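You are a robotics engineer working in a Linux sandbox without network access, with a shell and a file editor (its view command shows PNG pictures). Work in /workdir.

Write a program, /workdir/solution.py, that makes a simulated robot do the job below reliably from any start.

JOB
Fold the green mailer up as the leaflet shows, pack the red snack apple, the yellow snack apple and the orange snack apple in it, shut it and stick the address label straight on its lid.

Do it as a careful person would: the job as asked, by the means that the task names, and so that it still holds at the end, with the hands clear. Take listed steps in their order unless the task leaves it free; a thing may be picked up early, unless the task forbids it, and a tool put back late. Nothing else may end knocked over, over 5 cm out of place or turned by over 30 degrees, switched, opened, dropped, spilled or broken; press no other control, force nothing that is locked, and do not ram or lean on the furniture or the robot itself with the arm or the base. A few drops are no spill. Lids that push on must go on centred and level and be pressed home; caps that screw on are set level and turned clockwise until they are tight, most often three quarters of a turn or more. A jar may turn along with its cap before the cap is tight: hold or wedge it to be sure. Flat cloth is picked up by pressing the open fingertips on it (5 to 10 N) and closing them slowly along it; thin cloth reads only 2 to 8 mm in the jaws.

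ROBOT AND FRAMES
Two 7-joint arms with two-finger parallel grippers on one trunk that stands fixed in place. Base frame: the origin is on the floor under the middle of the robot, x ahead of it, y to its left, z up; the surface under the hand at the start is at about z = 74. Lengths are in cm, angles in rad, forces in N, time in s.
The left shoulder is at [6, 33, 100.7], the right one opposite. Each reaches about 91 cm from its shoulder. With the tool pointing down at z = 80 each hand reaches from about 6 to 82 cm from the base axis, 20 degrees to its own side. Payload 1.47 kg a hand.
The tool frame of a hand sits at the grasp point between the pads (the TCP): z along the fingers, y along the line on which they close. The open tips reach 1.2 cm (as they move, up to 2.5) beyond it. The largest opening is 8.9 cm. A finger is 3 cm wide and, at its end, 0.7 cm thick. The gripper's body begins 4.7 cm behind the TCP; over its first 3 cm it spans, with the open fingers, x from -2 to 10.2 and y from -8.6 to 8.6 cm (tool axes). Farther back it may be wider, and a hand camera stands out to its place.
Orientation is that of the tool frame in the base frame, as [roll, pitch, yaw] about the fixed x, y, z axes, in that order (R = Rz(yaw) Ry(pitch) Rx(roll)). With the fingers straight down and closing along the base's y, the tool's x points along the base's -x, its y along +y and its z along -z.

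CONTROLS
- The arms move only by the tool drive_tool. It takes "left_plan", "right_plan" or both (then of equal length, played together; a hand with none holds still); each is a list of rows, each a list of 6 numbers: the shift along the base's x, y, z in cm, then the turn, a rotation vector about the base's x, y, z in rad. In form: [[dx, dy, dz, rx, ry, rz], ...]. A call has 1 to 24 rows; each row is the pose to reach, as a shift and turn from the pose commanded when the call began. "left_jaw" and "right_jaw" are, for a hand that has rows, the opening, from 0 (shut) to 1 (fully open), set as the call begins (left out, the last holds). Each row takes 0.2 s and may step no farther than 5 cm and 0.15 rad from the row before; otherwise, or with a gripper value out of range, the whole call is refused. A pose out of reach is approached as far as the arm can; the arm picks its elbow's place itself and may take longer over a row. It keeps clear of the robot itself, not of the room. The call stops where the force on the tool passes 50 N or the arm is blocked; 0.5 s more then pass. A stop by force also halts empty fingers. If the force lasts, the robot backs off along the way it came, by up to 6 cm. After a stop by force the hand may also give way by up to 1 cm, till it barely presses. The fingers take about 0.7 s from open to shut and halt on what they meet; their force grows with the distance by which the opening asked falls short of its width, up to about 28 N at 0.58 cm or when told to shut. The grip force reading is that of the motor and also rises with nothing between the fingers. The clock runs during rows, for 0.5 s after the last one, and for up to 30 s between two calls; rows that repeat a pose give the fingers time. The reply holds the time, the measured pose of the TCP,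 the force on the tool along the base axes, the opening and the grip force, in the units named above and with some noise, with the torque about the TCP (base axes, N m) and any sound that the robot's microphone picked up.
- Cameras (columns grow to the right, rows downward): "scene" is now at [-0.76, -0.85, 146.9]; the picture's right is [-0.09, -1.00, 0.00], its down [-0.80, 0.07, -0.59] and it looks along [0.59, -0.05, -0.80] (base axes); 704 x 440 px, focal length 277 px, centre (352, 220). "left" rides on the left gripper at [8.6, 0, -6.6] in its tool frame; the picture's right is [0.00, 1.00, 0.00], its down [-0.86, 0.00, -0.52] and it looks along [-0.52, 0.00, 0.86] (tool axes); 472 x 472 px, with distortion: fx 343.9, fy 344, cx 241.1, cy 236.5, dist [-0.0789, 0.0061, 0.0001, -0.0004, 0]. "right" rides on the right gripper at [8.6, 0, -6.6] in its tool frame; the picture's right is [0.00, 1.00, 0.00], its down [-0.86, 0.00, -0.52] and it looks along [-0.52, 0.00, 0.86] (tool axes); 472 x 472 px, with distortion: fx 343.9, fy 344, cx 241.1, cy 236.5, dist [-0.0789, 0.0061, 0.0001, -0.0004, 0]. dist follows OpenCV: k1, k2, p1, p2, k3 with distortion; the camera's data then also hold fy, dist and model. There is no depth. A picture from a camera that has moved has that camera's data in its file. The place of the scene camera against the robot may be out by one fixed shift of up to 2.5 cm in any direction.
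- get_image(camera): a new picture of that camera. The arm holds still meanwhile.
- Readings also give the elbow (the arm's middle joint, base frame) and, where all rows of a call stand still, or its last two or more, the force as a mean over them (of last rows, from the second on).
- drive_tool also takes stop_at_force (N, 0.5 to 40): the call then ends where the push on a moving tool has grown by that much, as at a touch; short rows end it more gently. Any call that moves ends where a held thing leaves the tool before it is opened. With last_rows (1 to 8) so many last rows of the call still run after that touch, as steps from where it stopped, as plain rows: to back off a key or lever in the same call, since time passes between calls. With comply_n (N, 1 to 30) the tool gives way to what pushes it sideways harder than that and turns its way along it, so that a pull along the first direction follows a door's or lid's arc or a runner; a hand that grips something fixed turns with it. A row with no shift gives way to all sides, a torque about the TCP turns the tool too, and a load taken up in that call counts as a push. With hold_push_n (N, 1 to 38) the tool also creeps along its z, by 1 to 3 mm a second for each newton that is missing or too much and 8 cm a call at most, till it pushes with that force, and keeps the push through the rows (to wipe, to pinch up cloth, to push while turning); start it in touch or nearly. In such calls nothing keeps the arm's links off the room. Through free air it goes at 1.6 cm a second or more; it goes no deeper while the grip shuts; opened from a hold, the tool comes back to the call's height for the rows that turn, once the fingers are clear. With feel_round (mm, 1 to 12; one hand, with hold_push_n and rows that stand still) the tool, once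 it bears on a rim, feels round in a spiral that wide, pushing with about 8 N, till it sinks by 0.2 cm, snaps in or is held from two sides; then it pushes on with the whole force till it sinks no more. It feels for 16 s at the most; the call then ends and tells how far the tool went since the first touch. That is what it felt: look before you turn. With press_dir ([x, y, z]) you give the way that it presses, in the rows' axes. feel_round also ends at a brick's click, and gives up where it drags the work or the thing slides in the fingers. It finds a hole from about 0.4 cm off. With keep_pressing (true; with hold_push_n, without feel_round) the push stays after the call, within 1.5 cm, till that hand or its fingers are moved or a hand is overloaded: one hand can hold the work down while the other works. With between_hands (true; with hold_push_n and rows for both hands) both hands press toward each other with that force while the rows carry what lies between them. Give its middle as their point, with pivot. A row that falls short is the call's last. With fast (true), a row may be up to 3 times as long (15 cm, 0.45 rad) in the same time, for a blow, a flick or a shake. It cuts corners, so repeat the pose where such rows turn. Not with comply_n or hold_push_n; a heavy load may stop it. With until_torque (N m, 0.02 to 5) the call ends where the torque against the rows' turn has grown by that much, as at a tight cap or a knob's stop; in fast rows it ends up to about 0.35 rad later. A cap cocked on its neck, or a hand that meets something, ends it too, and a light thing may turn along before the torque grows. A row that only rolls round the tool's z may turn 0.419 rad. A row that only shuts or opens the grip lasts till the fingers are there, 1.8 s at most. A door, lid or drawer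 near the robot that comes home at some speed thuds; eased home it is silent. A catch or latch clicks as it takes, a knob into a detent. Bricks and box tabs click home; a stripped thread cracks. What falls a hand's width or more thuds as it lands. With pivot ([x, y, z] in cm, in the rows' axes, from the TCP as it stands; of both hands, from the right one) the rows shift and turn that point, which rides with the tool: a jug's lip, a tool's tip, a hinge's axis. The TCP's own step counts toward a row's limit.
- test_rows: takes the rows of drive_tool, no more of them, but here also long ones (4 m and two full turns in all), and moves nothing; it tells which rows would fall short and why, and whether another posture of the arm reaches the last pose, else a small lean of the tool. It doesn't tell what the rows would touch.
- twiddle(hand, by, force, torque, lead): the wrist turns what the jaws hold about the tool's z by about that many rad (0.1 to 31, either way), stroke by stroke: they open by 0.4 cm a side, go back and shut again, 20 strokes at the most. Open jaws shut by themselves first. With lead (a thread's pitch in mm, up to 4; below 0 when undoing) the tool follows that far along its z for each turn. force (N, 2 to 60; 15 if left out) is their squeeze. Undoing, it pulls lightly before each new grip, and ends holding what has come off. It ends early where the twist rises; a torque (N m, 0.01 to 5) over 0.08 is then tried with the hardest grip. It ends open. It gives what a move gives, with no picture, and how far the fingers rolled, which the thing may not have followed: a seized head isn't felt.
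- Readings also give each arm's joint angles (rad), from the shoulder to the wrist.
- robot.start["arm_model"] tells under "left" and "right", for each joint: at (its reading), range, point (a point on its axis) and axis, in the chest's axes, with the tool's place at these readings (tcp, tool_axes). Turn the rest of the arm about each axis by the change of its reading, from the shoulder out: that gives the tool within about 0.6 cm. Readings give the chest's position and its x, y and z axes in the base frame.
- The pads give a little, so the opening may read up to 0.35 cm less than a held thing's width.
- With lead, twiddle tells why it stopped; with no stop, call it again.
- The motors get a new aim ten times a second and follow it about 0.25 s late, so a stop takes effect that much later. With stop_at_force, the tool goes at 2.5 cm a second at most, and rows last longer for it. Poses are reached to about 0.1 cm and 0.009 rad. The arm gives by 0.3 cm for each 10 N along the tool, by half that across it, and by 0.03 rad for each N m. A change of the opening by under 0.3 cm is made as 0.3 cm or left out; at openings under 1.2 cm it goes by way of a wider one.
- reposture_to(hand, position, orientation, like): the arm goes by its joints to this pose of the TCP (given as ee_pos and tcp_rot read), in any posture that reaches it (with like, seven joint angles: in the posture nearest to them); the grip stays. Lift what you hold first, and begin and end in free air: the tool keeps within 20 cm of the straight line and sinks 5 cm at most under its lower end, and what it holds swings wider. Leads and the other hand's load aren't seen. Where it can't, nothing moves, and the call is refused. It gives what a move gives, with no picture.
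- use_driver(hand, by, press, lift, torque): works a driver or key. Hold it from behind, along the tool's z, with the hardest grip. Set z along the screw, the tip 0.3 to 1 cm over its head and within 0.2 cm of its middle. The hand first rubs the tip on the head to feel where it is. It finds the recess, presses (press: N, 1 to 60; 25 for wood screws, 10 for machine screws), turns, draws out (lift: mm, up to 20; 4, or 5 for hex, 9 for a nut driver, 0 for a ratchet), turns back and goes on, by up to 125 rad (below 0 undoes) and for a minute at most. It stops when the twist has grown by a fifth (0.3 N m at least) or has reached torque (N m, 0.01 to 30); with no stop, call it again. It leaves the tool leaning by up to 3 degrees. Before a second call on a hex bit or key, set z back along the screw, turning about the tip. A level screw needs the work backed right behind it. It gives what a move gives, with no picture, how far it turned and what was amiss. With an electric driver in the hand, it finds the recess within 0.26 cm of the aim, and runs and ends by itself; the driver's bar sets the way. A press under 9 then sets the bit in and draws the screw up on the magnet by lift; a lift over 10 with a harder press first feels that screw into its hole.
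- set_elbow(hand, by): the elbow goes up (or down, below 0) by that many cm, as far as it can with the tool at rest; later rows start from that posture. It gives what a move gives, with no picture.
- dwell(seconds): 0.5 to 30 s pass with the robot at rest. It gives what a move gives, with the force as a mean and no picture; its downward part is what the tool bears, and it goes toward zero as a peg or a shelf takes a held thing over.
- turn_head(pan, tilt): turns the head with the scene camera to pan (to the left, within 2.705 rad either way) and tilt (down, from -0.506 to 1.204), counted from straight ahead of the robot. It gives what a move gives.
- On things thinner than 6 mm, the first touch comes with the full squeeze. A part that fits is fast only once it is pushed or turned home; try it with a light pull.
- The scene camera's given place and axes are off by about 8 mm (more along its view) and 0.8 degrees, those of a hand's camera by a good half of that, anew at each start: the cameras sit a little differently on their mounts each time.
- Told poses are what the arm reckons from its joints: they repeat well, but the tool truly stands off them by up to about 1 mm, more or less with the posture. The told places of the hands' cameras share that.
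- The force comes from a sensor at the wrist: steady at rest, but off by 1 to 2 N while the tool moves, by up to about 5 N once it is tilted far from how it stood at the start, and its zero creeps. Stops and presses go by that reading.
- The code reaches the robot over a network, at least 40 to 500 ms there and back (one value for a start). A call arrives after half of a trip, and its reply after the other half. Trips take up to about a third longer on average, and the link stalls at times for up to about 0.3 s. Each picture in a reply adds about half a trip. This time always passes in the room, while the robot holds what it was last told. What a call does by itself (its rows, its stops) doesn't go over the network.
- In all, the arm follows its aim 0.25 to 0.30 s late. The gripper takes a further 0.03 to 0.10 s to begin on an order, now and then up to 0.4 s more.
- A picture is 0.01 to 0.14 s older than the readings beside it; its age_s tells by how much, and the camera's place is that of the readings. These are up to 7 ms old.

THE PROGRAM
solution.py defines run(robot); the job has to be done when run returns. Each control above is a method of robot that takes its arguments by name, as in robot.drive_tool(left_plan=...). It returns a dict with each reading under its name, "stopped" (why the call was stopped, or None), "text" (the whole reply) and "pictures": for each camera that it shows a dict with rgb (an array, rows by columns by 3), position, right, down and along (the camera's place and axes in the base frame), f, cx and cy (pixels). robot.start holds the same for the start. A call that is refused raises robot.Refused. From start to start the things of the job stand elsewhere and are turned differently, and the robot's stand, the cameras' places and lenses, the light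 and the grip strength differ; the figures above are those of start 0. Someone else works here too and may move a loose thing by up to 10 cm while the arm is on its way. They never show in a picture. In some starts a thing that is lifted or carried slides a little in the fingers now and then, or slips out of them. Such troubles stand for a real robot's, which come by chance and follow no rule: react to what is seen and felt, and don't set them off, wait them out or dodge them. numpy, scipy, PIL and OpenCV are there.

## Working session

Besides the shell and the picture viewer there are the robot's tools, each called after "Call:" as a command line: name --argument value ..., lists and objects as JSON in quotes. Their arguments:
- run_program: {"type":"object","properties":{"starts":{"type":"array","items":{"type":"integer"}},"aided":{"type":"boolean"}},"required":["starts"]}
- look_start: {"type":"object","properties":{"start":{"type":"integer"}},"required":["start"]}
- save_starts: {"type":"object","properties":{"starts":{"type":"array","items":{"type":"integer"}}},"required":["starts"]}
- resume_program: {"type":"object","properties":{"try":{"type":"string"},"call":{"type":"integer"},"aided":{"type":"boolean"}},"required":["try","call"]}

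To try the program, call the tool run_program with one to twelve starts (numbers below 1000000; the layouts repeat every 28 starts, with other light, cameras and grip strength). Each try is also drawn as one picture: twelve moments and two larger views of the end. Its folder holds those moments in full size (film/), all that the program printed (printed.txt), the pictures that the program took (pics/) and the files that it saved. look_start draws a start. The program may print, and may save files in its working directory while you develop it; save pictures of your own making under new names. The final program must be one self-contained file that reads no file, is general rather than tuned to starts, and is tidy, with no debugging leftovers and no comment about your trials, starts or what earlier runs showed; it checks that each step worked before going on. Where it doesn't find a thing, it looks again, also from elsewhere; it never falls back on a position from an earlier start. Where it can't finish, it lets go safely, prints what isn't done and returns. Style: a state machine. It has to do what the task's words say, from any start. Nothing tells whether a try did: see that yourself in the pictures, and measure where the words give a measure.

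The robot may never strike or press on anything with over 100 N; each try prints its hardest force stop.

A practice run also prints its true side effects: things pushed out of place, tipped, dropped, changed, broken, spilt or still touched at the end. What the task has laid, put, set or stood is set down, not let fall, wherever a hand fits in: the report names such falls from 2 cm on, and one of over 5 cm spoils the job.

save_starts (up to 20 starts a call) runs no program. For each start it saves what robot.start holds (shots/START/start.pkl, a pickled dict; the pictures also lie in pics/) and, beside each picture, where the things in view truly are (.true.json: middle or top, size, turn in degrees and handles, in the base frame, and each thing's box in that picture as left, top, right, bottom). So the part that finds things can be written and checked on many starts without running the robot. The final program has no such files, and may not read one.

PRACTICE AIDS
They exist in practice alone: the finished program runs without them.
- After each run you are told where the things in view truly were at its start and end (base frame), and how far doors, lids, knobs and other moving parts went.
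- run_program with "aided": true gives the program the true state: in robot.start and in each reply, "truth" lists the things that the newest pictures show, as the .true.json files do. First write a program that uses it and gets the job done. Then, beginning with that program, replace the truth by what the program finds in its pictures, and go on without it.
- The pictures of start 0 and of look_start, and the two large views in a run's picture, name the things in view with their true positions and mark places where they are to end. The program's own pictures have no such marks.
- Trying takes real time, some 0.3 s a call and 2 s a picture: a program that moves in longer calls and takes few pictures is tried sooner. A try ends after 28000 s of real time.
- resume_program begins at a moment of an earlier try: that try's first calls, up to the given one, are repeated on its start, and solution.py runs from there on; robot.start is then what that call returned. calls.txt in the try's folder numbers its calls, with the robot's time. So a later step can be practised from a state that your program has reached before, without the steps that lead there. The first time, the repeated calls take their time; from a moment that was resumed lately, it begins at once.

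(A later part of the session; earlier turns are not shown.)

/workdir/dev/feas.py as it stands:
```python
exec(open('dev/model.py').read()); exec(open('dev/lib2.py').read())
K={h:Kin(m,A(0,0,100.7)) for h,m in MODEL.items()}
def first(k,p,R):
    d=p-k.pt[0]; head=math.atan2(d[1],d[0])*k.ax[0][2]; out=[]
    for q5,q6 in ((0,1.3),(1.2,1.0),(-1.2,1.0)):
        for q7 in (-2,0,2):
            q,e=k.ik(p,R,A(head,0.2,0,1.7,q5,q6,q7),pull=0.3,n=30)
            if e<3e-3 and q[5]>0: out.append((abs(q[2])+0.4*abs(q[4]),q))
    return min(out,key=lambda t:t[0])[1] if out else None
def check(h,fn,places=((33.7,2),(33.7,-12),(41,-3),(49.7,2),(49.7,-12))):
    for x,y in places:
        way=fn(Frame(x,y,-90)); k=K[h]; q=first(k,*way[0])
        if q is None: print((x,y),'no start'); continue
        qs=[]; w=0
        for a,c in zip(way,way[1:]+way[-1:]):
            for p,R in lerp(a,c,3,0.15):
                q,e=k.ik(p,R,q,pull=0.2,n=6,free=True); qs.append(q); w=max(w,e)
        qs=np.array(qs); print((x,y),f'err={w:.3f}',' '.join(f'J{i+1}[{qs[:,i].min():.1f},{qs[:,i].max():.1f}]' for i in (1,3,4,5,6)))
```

View /workdir/dev/m.png

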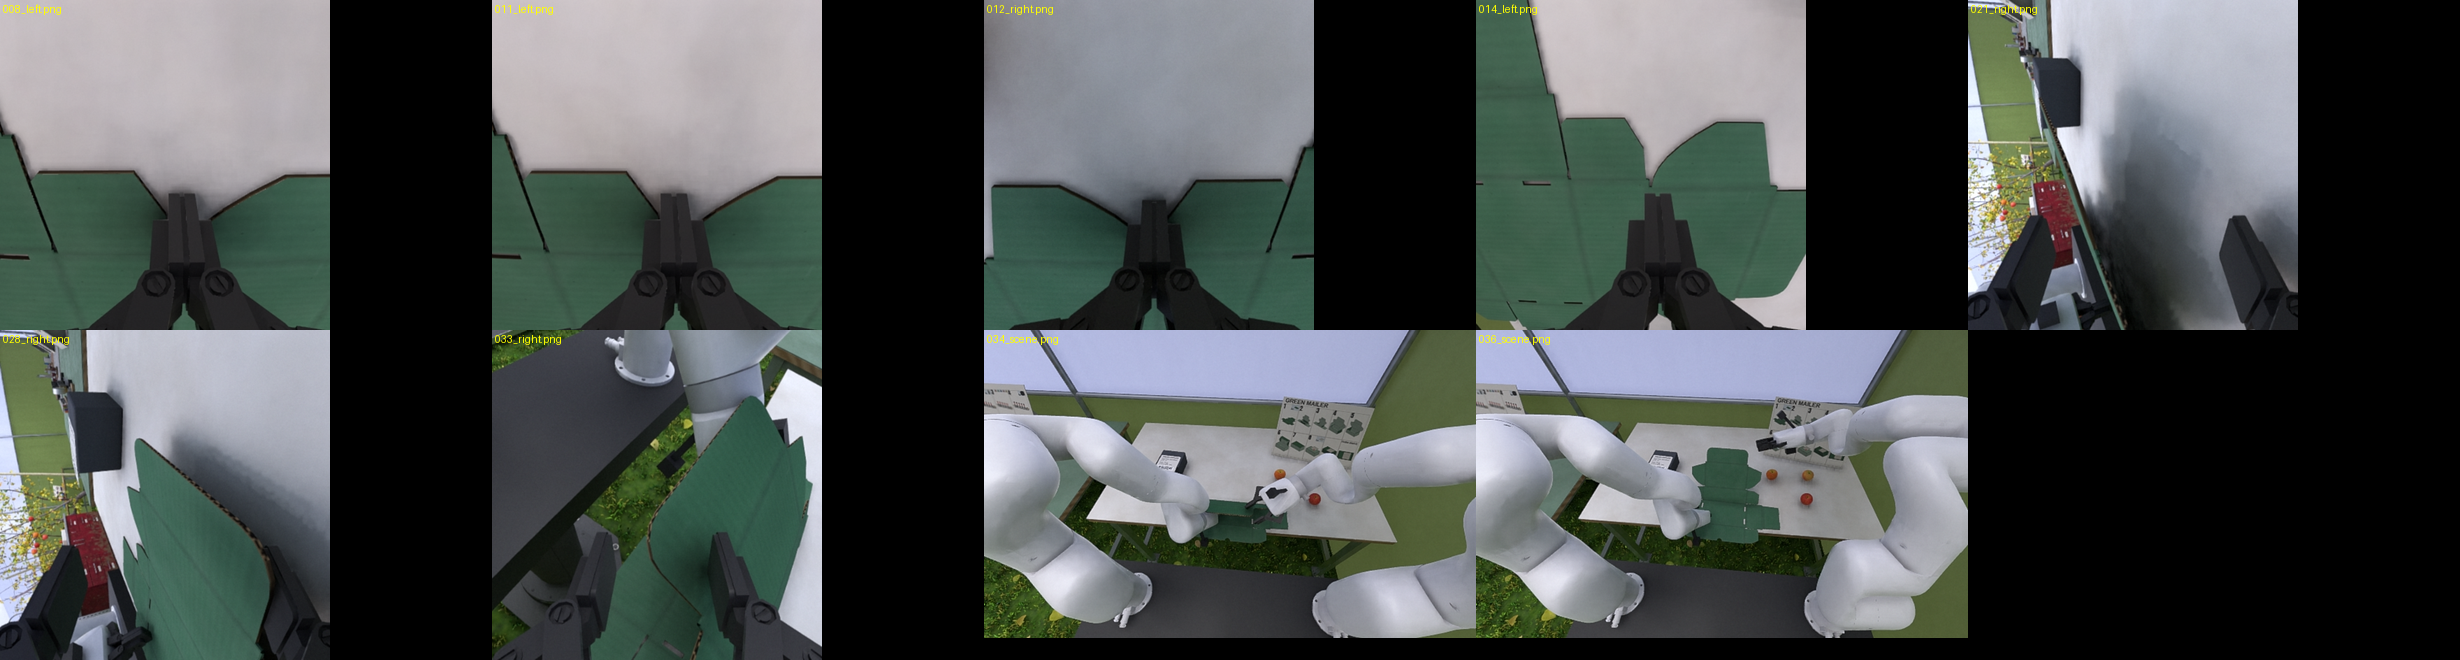

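View /workdir/runs/020_start7/film.png

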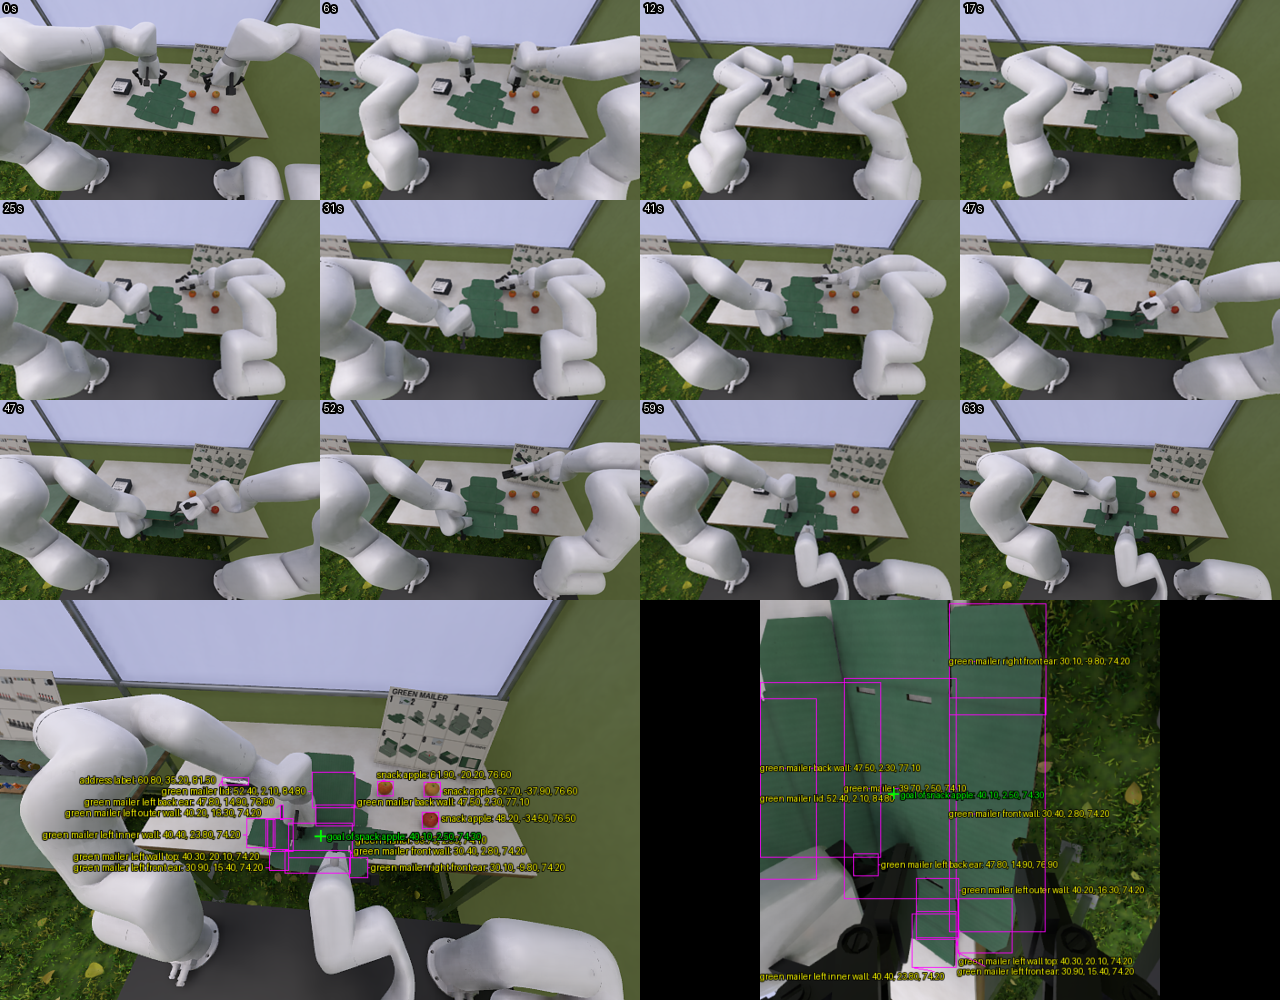

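```bash
cd /workdir; tail -12 runs/020_start7/calls.txt; tail -12 runs/020_start7/printed.txt | cut -c1-300 | tail -3
```

```text
22 39.2 s get_image
23 41.5 s drive_tool
24 46.9 s drive_tool
25 47.1 s get_image
26 47.5 s get_image
27 51.8 s drive_tool
28 52.0 s get_image
29 53.1 s drive_tool
30 59.1 s drive_tool
31 60.1 s drive_tool
32 61.7 s drive_tool
33 62.7 s drive_tool
right_finger_gap: 4.47
right_gripper_force: 0.0
right_jo
```

```bash
cd /workdir; ls; cat dev/b.sh; cat dev/lib2.py
```

```text
__pycache__
dev
pics
runs
shots
solution.py
start0
#!/bin/bash
cd /workdir; cat dev/model.py dev/lib2.py "$@" > solution.py; python3 -m py_compile solution.py; date +%T
import math
import numpy as np
from scipy.spatial.transform import Rotation as Rot
np.set_printoptions(precision=2, suppress=True, linewidth=160)
A = lambda *v: np.array(v, float)
X, Y, UP = np.eye(3)
OPEN = 8.89
HANDS = ('left', 'right')
sin = lambda d: math.sin(math.radians(d))
cos = lambda d: math.cos(math.radians(d))
class Trouble(Exception): pass
def unit(v): v=np.asarray(v,float); return v/np.linalg.norm(v)
def rot(axis, deg): return Rot.from_rotvec(unit(axis)*math.radians(deg)).as_matrix()
def aim(z, x):
    z=unit(z); x=np.asarray(x,float); x=unit(x-z*(x@z)); return np.column_stack([x,np.cross(z,x),z])
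def tip_len(gap):
    s=(gap/2-0.9)/5.5
    return 5.5*math.sqrt(1-s*s)-2.99
def turn_between(R0,R1): return Rot.from_matrix(R1@R0.T).as_rotvec()
class Frame:
    def __init__(s,x,y,yaw,z=74.0):
        s.o=A(x,y,z); s.yaw=yaw; s.R=rot(UP,yaw)
    def p(s,v): return s.o+s.R@np.asarray(v,float)
    def d(s,v): return s.R@np.asarray(v,float)
    def inv(s,p): return s.R.T@(p-s.o)
    def pose(s,point,z,x,gap=0.0,pad=None):
        R=aim(z,x); p=np.asarray(point,float)-R[:,2]*tip_len(gap)
        if pad is not None: p=p-R[:,1]*np.sign(R[:,1]@pad)*gap/2
        return s.p(p),s.R@R
class Kin:
    def __init__(s,model,chest):
        s.at=A(*model['at']); s.lim=np.array(model['range']); s.pt=np.array(model['point'])+chest
        s.ax=np.array([unit(a) for a in model['axis']]); s.p0=A(*model['tcp'])+chest; s.R0=np.array(model['tool_axes']).T
    def fk(s,q):
        R=np.eye(3); t=np.zeros(3); pts=[]; axs=[]
        Rs=Rot.from_rotvec(s.ax*(q-s.at)[:,None]).as_matrix()
        for i in range(7):
            pts.append(R@s.pt[i]+t); axs.append(R@s.ax[i])
            t=t+R@(s.pt[i]-Rs[i]@s.pt[i]); R=R@Rs[i]
        return R@s.p0+t,R@s.R0,np.array(pts),np.array(axs)
    def ik(s,p,R,q,pull=0.0,n=4,free=False):
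        lo,hi=s.lim[:,0]+0.03,s.lim[:,1]-0.03
        if free: lo[6],hi[6]=-9,9
        for it in range(n+1):
            p1,R1,pts,axs=s.fk(q)
            e=np.r_[(p-p1)/30,turn_between(R1,R)]
            if it==n: break
            J=np.r_[np.cross(axs,p1-pts).T/30,axs.T]
            Jp=J.T@np.linalg.inv(J@J.T+1e-3*np.eye(6))
            g=np.zeros(7); g[2]=-q[2]
            dq=Jp@e+(pull if it<n-3 else 0)*(g-Jp@(J@g))
            q=np.clip(q+dq/max(1,np.abs(dq).max()/0.4),lo,hi)
        return q,np.linalg.norm(e)
    def follow(s,q,poses):
        out=[]; worst=0
        for p,R in poses:
            q,e=s.ik(p,R,q,n=3,free=True); out.append(q); worst=max(worst,e)
        return np.array(out),worst
def lerp(a,b,step,turn):
    (p0,R0),(p1,R1)=a,b; rv=turn_between(R0,R1)
    n=max(1,math.ceil(max(np.linalg.norm(p1-p0)/step,np.linalg.norm(rv)/turn)-1e-6))
    return [(p0+(p1-p0)*k/n,Rot.from_rotvec(rv*k/n).as_matrix()@R0) for k in range(1,n+1)]
class Bot:
    def __init__(s, robot):
        s.r=robot; s.last=robot.start; s.cmd={}; s.truth={}
        for h in HANDS: s.sync(h)
        s.note(robot.start); s.K={h:Kin(m,A(0,0,100.7)) for h,m in robot.start.get('arm_model',MODEL).items() if h in HANDS}
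    def note(s,rep):
        for t in rep.get('truth',[]) or []: s.truth[t['name']]=t
    def meas(s,h): return A(*s.last[h+'_ee_pos']), Rot.from_euler('xyz',s.last[h+'_tcp_rot']).as_matrix()
    def force(s,h): return A(*s.last[h+'_wrist_force'])
    def gap(s,h): return s.last[h+'_finger_gap']
    def q(s,h): return A(*s.last[h+'_joint angles'])
    def tip(s,h): p,R=s.meas(h); return p+R[:,2]*tip_len(s.gap(h))
    def sync(s,h): s.cmd[h]=s.meas(h)
    def rows(s,plans,gaps=None,**opt):
        n=max(len(v) for v in plans.values())
        plans={h:list(v)+[v[-1]]*(n-len(v)) for h,v in plans.items()}
        for i in range(0,n,24):
            kw=dict(opt)
            for h,v in plans.items():
                p0,R0=s.cmd[h]
                kw[h+'_plan']=[[float(c) for c in np.r_[p-p0,turn_between(R0,R)]] for p,R in v[i:i+24]]
                if gaps and gaps.get(h) is not None and i==0: kw[h+'_jaw']=float(min(1,max(0,gaps[h]/OPEN)))
            s.last=s.r.drive_tool(**kw); s.note(s.last)
            for h,v in plans.items():
                s.cmd[h]=v[i:i+24][-1]
                if s.last['stopped'] or 'hold_push_n' in opt or 'comply_n' in opt: s.sync(h)
                elif np.linalg.norm(s.meas(h)[0]-s.cmd[h][0])>2 or np.linalg.norm(turn_between(s.meas(h)[1],s.cmd[h][1]))>0.1:
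                    raise Trouble(f'{h} fell short q={s.q(h)} '+s.last['text'][:500])
            snd=[l for l in s.last['text'].split('\n') if 'sound' in l.lower() or 'click' in l]
            if snd: print('  SOUND',snd)
            if s.last['stopped']:
                if 'stop_at_force' not in opt: print('  STOP',s.last['stopped'][:90])
                break
        return s.last['stopped']
    def path(s,h,way,step=3.0,turn=0.14):
        out=[s.cmd[h]]
        for p,R in way: out+=lerp(out[-1],(p,out[-1][1] if R is None else R),step,turn)
        return out[1:]
    def go(s,h,way,gap=None,step=3.0,turn=0.14,**opt):
        return s.rows({h:s.path(h,way,step,turn)},{h:gap},**opt)
    def shift(s,h,d,**k): return s.go(h,[(s.cmd[h][0]+np.asarray(d,float),None)],**k)
    def jaw(s,h,gap,n=1): return s.rows({h:[s.cmd[h]]*n},{h:gap})
    def route(s,h,pose,via=()):
        p0,R0=s.cmd[h]; p1,R1=pose
        pts=np.array([p0,*via,p1]); run=np.r_[0,np.cumsum(np.linalg.norm(np.diff(pts,axis=0),axis=1))]
        axis=np.cross(R0[:,2],R1[:,2]); swing=axis/max(np.linalg.norm(axis),1e-9)*math.acos(np.clip(R0[:,2]@R1[:,2],-1,1))
        Rs=R0.T@Rot.from_rotvec(swing).as_matrix().T@R1; twist=math.atan2(Rs[1,0],Rs[0,0]); best=None
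        for tw in (twist,twist-math.copysign(2*math.pi,twist)):
            n=max(1,math.ceil(max(run[-1]/4.6,math.hypot(np.linalg.norm(swing),tw)/0.145)))
            out=[(A(*[np.interp(t*run[-1],run,pts[:,i]) for i in range(3)]),Rot.from_rotvec(swing*t).as_matrix()@R0@rot(UP,math.degrees(tw*t))) for t in np.arange(1,n+1)/n]
            qs,err=s.K[h].follow(s.q(h),out); cost=max(np.abs(qs[:,6]).max(),2.9)+10*err
            if best is None or cost<best[0]-0.05: best=(cost,out)
            if cost<3.0: break
        return best[1]
    def travel(s,h,pose,via=(),gap=None): return s.rows({h:s.route(h,pose,via)},{h:gap})
    def pic(s,c):
        rep=s.r.get_image(camera=c); s.note(rep); s.seen=rep.get('truth',[]); return rep['pictures'][c]
    def say(s,tag,F,*hands):
        print(f"{tag} t={s.last['time']}",*[f"{h[0]}: tip={F.inv(s.tip(h))} F={np.round(F.R.T@s.force(h),1)} g={s.gap(h)}" for h in hands])
    def angles(s,tag='',cams=('scene',)):
        d={}
        for c in cams:
            s.pic(c)
            for t in s.seen:
                if 'now' in t: d[t['name'][13:].replace('right','R').replace('left','L').replace(' wall','')]=t['now']
                if t['name']=='green mailer': d['M']=(*t['centre'],t['yaw'],t['tilt'])
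        print('ANG',tag,' '.join(f'{k}={v}' for k,v in d.items() if k=='M' or abs(v)>0.9))
        return d
    def frame(s,cams=('scene',),tag=''):
        s.angles(tag,cams); m=s.truth['green mailer']
        return Frame(m['centre'][0],m['centre'][1],m['yaw'])
```

```bash
cd /workdir; cat dev/ops.py; cat dev/feas.py; cat dev/vis.py; cat dev/last.sh; head -c 1500 dev/model.py; ls runs
```

```text
def cage(b,F,G):
    def P(F,s,x,z,y=13.3): return F.pose((s*x,y,z),-UP,s*X)
    side={'left':-1,'right':1}
    b.rows({h:b.route(h,P(F,s,15,10,14)) for h,s in side.items()},{h:0 for h in HANDS})
    b.rows({h:b.path(h,[P(F,s,15,1,14),P(F,s,15,0.1,14)]) for h,s in side.items()})
    b.rows({h:b.path(h,[P(F,s,13.3,0.0)],0.6) for h,s in side.items()}); b.say('in',F,*HANDS)
    b.rows({h:b.path(h,[P(F,s,11.3,0.0,13.1)],0.15) for h,s in side.items()},stop_at_force=4); b.say('seat',F,*HANDS); b.angles('seat',('left',))
    rel={h:(F.inv(b.cmd[h][0]),F.R.T@b.cmd[h][1]) for h in HANDS}
    n=int(max(np.linalg.norm(G.o-F.o)/1.2,abs(G.yaw-F.yaw)/3))+1
    Fs=[Frame(*(F.o+(G.o-F.o)*t)[:2],F.yaw+(G.yaw-F.yaw)*t) for t in np.arange(1,n+1)/n]
    b.rows({h:[(f.p(rel[h][0]),f.R@rel[h][1]) for f in Fs] for h in HANDS}); b.say('moved',G,*HANDS); b.angles('moved',('left','right'))
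    b.rows({h:b.path(h,[P(G,s,13.6,0.2,13.6),P(G,s,14,8,13.6)]) for h,s in side.items()})
def corner(F,point,z,x):
    R=aim(z,x); return F.pose(np.asarray(point,float)+1.3*np.sign(R[2,0])*R[:,0]*min(1,abs(R[2,0])*10),z,x)
def hold(b,h,F,point,z,x,depth=0.75):
    b.go(h,[corner(F,A(*point,1.0),z,x)])
    b.go(h,[corner(F,A(*point,0.3-depth),z,x)],step=0.4)
def back_wall(b,F,edge):
    L=lambda y,z:F.pose((-7,y,z),-UP,-Y)
    def T(th,gap,x=6.0,r=21.5):
        roll=min(th,100); tilt=np.interp(th,(6,30,80,120),(25,0,0,-30)); lean=np.interp(th,(25,85),(0,25))
        d=A(0,cos(roll),sin(roll)); n=A(0,-sin(roll),cos(roll))
        z=(-X*cos(lean)-d*sin(lean))*cos(tilt)-n*sin(tilt)
        return F.pose(A(x,5.9,0.15)+r*A(0,cos(th),sin(th))-0.15*n,z,d,gap,-n)
    b.rows({'left':b.route('left',L(-13.3,4)),'right':b.route('right',T(6,OPEN,x=13),[F.p((22,22,14))])},{'left':0,'right':OPEN})
    lever=edge+12.0
    b.go('left',[L(-13.3,0.6)]); b.go('left',[L(-13.3,0.3-lever*sin(15.5))],step=0.3)
    b.angles('seesaw',('right',))
    b.go('right',[T(6,OPEN)])
    b.go('left',[L(-13.3,1.5)],step=0.5)
    z=(0.15,0.6,-0.79)
    b.travel('left',corner(F,(-8,-3,3),z,-Y),[L(-13.3,4)[0]])
    hold(b,'left',F,(-8,-3),z,-Y,0.85); b.say('held',F,*HANDS); b.angles('held',('right',)); print(b.q('left'))
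    b.go('right',[T(t,OPEN) for t in range(10,41,5)])
    b.go('right',[T(t,5) for t in range(45,134,4)],gap=5); b.say('133',F,*HANDS); print(b.q('right'))
    b.angles('133',('right','scene'))
    b.go('right',[T(t,5) for t in range(128,62,-5)]+[T(63,5,x=12,r=27)])
def front_wall(b,F):
    g=4.5; z=A(0,sin(35),-cos(35))
    def Q(th,s=1.5):
        d=A(0,-cos(th),sin(th)); n=A(0,-sin(th),-cos(th))
        e=A(5,-5.9,0.15)+6.9*d+0.15*n
        return F.pose(e-s*(A(0,-cos(55),sin(55)) if th<55 else d),z,X,g,-Y)
    P=lambda y,zz:F.pose((5,y,zz),z,X,g,-Y)
    zl=(0,-0.2,-1)
    b.go('left',[corner(F,(-8,-3,2),(0.15,0.6,-0.79),-Y)])
    b.rows({'left':b.route('left',corner(F,(-7,1,2),zl,-Y)),'right':b.route('right',P(-15,8),[F.p((24,5,22))])},{'right':g})
    hold(b,'left',F,(-7,1),zl,-Y)
    b.go('right',[P(-15,-1.2),Q(0)],step=2); b.say('under',F,*HANDS)
    b.go('right',[Q(t) for t in range(5,126,5)]); b.say('125',F,*HANDS)
    b.angles('125',('right',))
    b.go('right',[Q(t) for t in range(115,54,-10)]+[Q(55,-6)])
def run(robot):
    b=Bot(robot)
    F=Frame(48.4,3.6,-105)
    cage(b,F,Frame(39.5,2,-90))
    F=b.frame(('left',),'caged')
    back_wall(b,F,32.5-F.o[0])
    F=b.frame(('scene',),'back')
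    front_wall(b,F)
    F=b.frame(('scene','right'),'front')
exec(open('dev/model.py').read()); exec(open('dev/lib2.py').read())
K={h:Kin(m,A(0,0,100.7)) for h,m in MODEL.items()}
def first(k,p,R):
    d=p-k.pt[0]; head=math.atan2(d[1],d[0])*k.ax[0][2]; out=[]
    for q5,q6 in ((0,1.3),(1.2,1.0),(-1.2,1.0)):
        for q7 in (-2,0,2):
            q,e=k.ik(p,R,A(head,0.2,0,1.7,q5,q6,q7),pull=0.3,n=30)
            if e<3e-3 and q[5]>0: out.append((abs(q[2])+0.4*abs(q[4]),q))
    return min(out,key=lambda t:t[0])[1] if out else None
def check(h,fn,places=((33.7,2),(33.7,-12),(41,-3),(49.7,2),(49.7,-12))):
    for x,y in places:
        way=fn(Frame(x,y,-90)); k=K[h]; q=first(k,*way[0])
        if q is None: print((x,y),'no start'); continue
        qs=[]; w=0
        for a,c in zip(way,way[1:]+way[-1:]):
            for p,R in lerp(a,c,3,0.15):
                q,e=k.ik(p,R,q,pull=0.2,n=6,free=True); qs.append(q); w=max(w,e)
        qs=np.array(qs); print((x,y),f'err={w:.3f}',' '.join(f'J{i+1}[{qs[:,i].min():.1f},{qs[:,i].max():.1f}]' for i in (1,3,4,5,6)))
import numpy as np, cv2, json, pickle
from PIL import Image
def load(png):
    d=json.load(open(png[:-4]+'.json')); d={k:(np.array(v) if isinstance(v,list) else v) for k,v in d.items()}
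    d['rgb']=np.array(Image.open(png).convert('RGB')); return d
def project(c,P):
    Q=(np.asarray(P,float)-c['position'])@np.column_stack([c['right'],c['down'],c['along']])
    z=np.maximum(Q[...,2],1e-3); x=Q[...,0]/z; y=Q[...,1]/z
    if 'dist' in c:
        k1,k2,p1,p2,k3=c['dist']; r=np.minimum(x*x+y*y,2.5); g=1+r*(k1+r*(k2+r*k3))
        x,y=x*g+2*p1*x*y+p2*(r+2*x*x),y*g+p1*(r+2*y*y)+2*p2*x*y
    return np.stack([c['cx']+c['f']*x,c['cy']+c.get('fy',c['f'])*y],-1)
def rect(c,fn,us,vs):
    U,V=np.meshgrid(us,vs); uv=project(c,fn(U,V)).astype(np.float32)
    return cv2.remap(c['rgb'],uv[...,0]-0.5,uv[...,1]-0.5,cv2.INTER_LINEAR)
#!/bin/bash
# last.sh [cols scale] : montage of the last run's own pictures
cd /workdir; d=$(ls -d runs/* | tail -1); date +%T; echo $d
python3 dev/mont.py dev/m.png ${1:-4} ${2:-0.8} $(ls $d/pics/*.png | grep -v 000_ | tail -${3:-12})
MODEL={'left': {'at': [0.48433, -0.04451, 0.06877, 1.93574, 0.00367, 1.25035, -2.5871], 'range': [[-3.05433, 3.05433], [-2.02458, 2.05949], [-3.05433, 3.05433], [-0.05236, 3.15905], [-3.05433, 3.05433], [-1.65806, 3.10669], [-3.05433, 3.05433]], 'point': [[6.0, 33.0, 0.0], [6.0, 33.0, 0.0], [4.85, 33.61, 29.27], [9.31, 30.85, 29.5], [39.05, 12.5, 26.07], [39.05, 12.5, 26.07], [45.52, 8.51, 16.37]], 'axis': [[0.0, 0.0, -1.0], [0.4657, 0.885, 0.0], [0.0394, -0.0207, -0.999], [0.5254, 0.8509, 0.0031], [-0.808, 0.4978, 0.3151], [0.5244, 0.8515, -0.0005], [0.0003, 0.0004, 1.0]], 'slides': [False, False, False, False, False, False, False], 'tcp': [45.51, 8.51, 1.39], 'tool_axes': [[-1.0, -0.0025, 0.0003], [-0.0025, 1.0, -0.0004], [-0.0003, -0.0004, -1.0]]}, 'right': {'at': [1.31545, -0.69726, -0.75224, 2.17835, -0.45623, 1.51774, -2.42479], 'range': [[-3.05433, 3.05433], [-2.02458, 2.05949], [-3.05433, 3.05433], [-0.05236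, 3.15905], [-3.05433, 3.05433], [-1.65806, 3.10669], [-3.05433, 3.05433]], 'point': [[6.0, -33.0, 0.0], [6.0, -33.0, 0.0], [1.25, -51.2, 22.46], [5.46, -49.27, 24.92], [33.72, -29.06, 30.07], [33.72, -29.06, 30.07], [39.45, -24.06, 20.37]], 'axis': [[0.0, 0.0, 1.0], [-0.9676, 0.2525, 0.0], [-0.1621, -0.6213, 0.7666], [-0.5743, 0.6912, 0.4387], [0.7514, 0.6577, -0.0527], [-0.6587, 0.7524, -0.0014], [0.0012, -0.0008, -1.0]], 'slides': [False, False, False, False, False, False, False], 'tcp': [39.47, -24.07, 5.39], 'tool_axes': [[-1.0, -0.0023, -0.0012], [-0.0023, 1.003_start0
004_start7
005_start7
006_start7
007_start7
008_start7
009_start7
010_start7
011_start7
012_start7
013_start7
014_start7
015_start7
016_start7
017_start7
018_start19
018_start27
018_start7
019_start7
020_start7
```

View /workdir/start0/pics/000_scene.png

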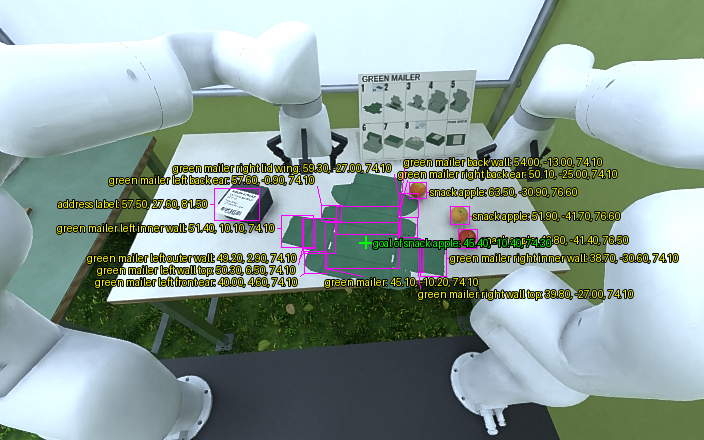

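```bash
cd /workdir; ls runs/020_start7 runs/020_start7/pics runs/020_start7/film; cat runs/020_start7/calls.txt; cat runs/020_start7/printed.txt; ls dev; ls start0 start0/*
```

```text
runs/020_start7:
calls.txt
film
film.png
pics
printed.txt
solution.py

runs/020_start7/film:
00_0s.png
01_6s.png
02_12s.png
03_17s.png
04_25s.png
05_31s.png
06_41s.png
07_47s.png
08_47s.png
09_52s.png
10_59s.png
11_63s.png

runs/020_start7/pics:
000_left.json
000_left.png
000_right.json
000_right.png
000_scene.json
000_scene.png
008_left.json
008_left.png
011_left.json
011_left.png
012_right.json
012_right.png
014_left.json
014_left.png
021_right.json
021_right.png
028_right.json
028_right.png
033_right.json
033_right.png
034_scene.json
034_scene.png
036_scene.json
036_scene.png
1 5.6 s drive_tool
2 8.6 s drive_tool
3 10.1 s drive_tool
4 11.7 s drive_tool
5 14.1 s drive_tool
6 14.3 s get_image
7 16.9 s drive_tool
8 17.1 s get_image
9 17.5 s get_image
10 19.2 s drive_tool
11 19.4 s get_image
12 25.1 s drive_tool
13 27.8 s drive_tool
14 29.0 s drive_tool
15 30.8 s drive_tool
16 31.0 s get_image
17 32.5 s drive_tool
18 34.3 s drive_tool
19 36.2 s drive_tool
20 37.4 s drive_tool
21 39.0 s drive_tool
22 39.2 s get_image
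23 41.5 s drive_tool
24 46.9 s drive_tool
25 47.1 s get_image
26 47.5 s get_image
27 51.8 s drive_tool
28 52.0 s get_image
29 53.1 s drive_tool
30 59.1 s drive_tool
31 60.1 s drive_tool
32 61.7 s drive_tool
33 62.7 s drive_tool
in t=11.7 l: tip=[-13.29  13.32   0.03] F=[0.1 0.3 0. ] g=0.0 r: tip=[13.34 13.26  0.06] F=[-0.1  0.2  0.1] g=0.0
seat t=14.1 l: tip=[-12.75  13.17   0.03] F=[-0.4 -0.  -0.1] g=0.0 r: tip=[12.73 13.29  0.06] F=[0.7 0.3 0. ] g=0.0
ANG seat M=(48.5, 3.3, 74.1, -104.0, 0)
moved t=16.9 l: tip=[-12.78  13.2    0.01] F=[-1.7  0.  -0.2] g=0.0 r: tip=[12.74 13.14  0.06] F=[ 1.1 -0.   0.6] g=0.0
ANG moved M=(39.6, 1.8, 74.2, -90.0, 0)
ANG caged M=(40.1, 2.7, 74.2, -90.0, 0)
ANG seesaw M=(39.8, 2.7, 76.1, -90.0, 13) front=-3.7
held t=39.0 l: tip=[-8.12 -1.84  1.18] F=[-5.5 -6.8 22.8] g=0.0 r: tip=[ 4.15 26.79  6.19] F=[ 0.5  0.5 -0.6] g=8.88
ANG held M=(40.0, 2.8, 74.1, -90.0, 0) front=1.2 lid=4.0 back=5.6
[ 0.48  0.07  0.16  2.69 -2.35  0.36 -0.15]
133 t=46.9 l: tip=[-7.98 -1.8   1.19] F=[-2.8 -7.8 18.8] g=0.0 r: tip=[ 7.38 -9.98 16.2 ] F=[-0.5  8.4 13.5] g=5.25
[ 0.21 -0.05  0.03  2.54  1.11  1.34 -2.69]
ANG 133 M=(39.7, 2.5, 74.1, -91.0, 0) tuck flap=14.1 front=1.2 back=121.7 lid=11.0
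ANG back M=(39.7, 2.5, 74.1, -92.0, 0) front=1.2 back=58.0 tuck flap=1.4
Traceback (most recent call last):
  File "solution.py", line 194, in run
    front_wall(b,F)
    ~~~~~~~~~~^^^^^
  File "solution.py", line 183, in front_wall
    b.go('right',[P(-15,-1.2),Q(0)],step=2); b.say('under',F,*HANDS)
    ~~~~^^^^^^^^^^^^^^^^^^^^^^^^^^^^^^^^^^^
  File "solution.py", line 103, in go
    return s.rows({h:s.path(h,way,step,turn)},{h:gap},**opt)
           ~~~~~~^^^^^^^^^^^^^^^^^^^^^^^^^^^^^^^^^^^^^^^^^^^
  File "solution.py", line 91, in rows
    raise Trouble(f'{h} fell short q={s.q(h)} '+s.last['text'][:500])
<run_path>.Trouble: right fell short q=[ 3.06  2.05 -1.62  2.65  1.5   1.47  2.02] time: 62.7
left_ee_pos: [40.32, 9.39, 76.92]
left_tcp_rot: [-3.138, -0.187, 3.101]
left_wrist_force: [-6.0, 3.7, 19.4]
left_moment: [0.08, 0.0, 0.03]
left_finger_gap: 0.0
left_gripper_force: 21.2
left_joint angles: [0.168, 0.311, 0.393, 2.295, -0.035, 0.721, -2.601]
left_elbow: [19.0, 28.8, 127.11]
right_ee_pos: [24.99, -1.86, 84.3]
right_tcp_rot: [-2.529, 0.003, -1.602]
right_wrist_force: [0.0, 0.2, 0.2]
right_moment: [-0.04, 0.04, -0.02]
right_finger_gap: 4.47
right_gripper_force: 0.0
right_jo
a.png
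b.sh
e1.py
e10.py
e11.py
e12.py
e2.py
e3.py
e4.py
e5.py
e6.py
e7.py
e8.py
e9.py
feas.py
geo.py
last.sh
lib.py
lib2.py
m.png
model.py
mont.py
ops.py
r1.py
summ.py
top.py
vis.py
start0:
pics

start0/pics:
000_left.json
000_left.png
000_right.json
000_right.png
000_scene.json
000_scene.png
```

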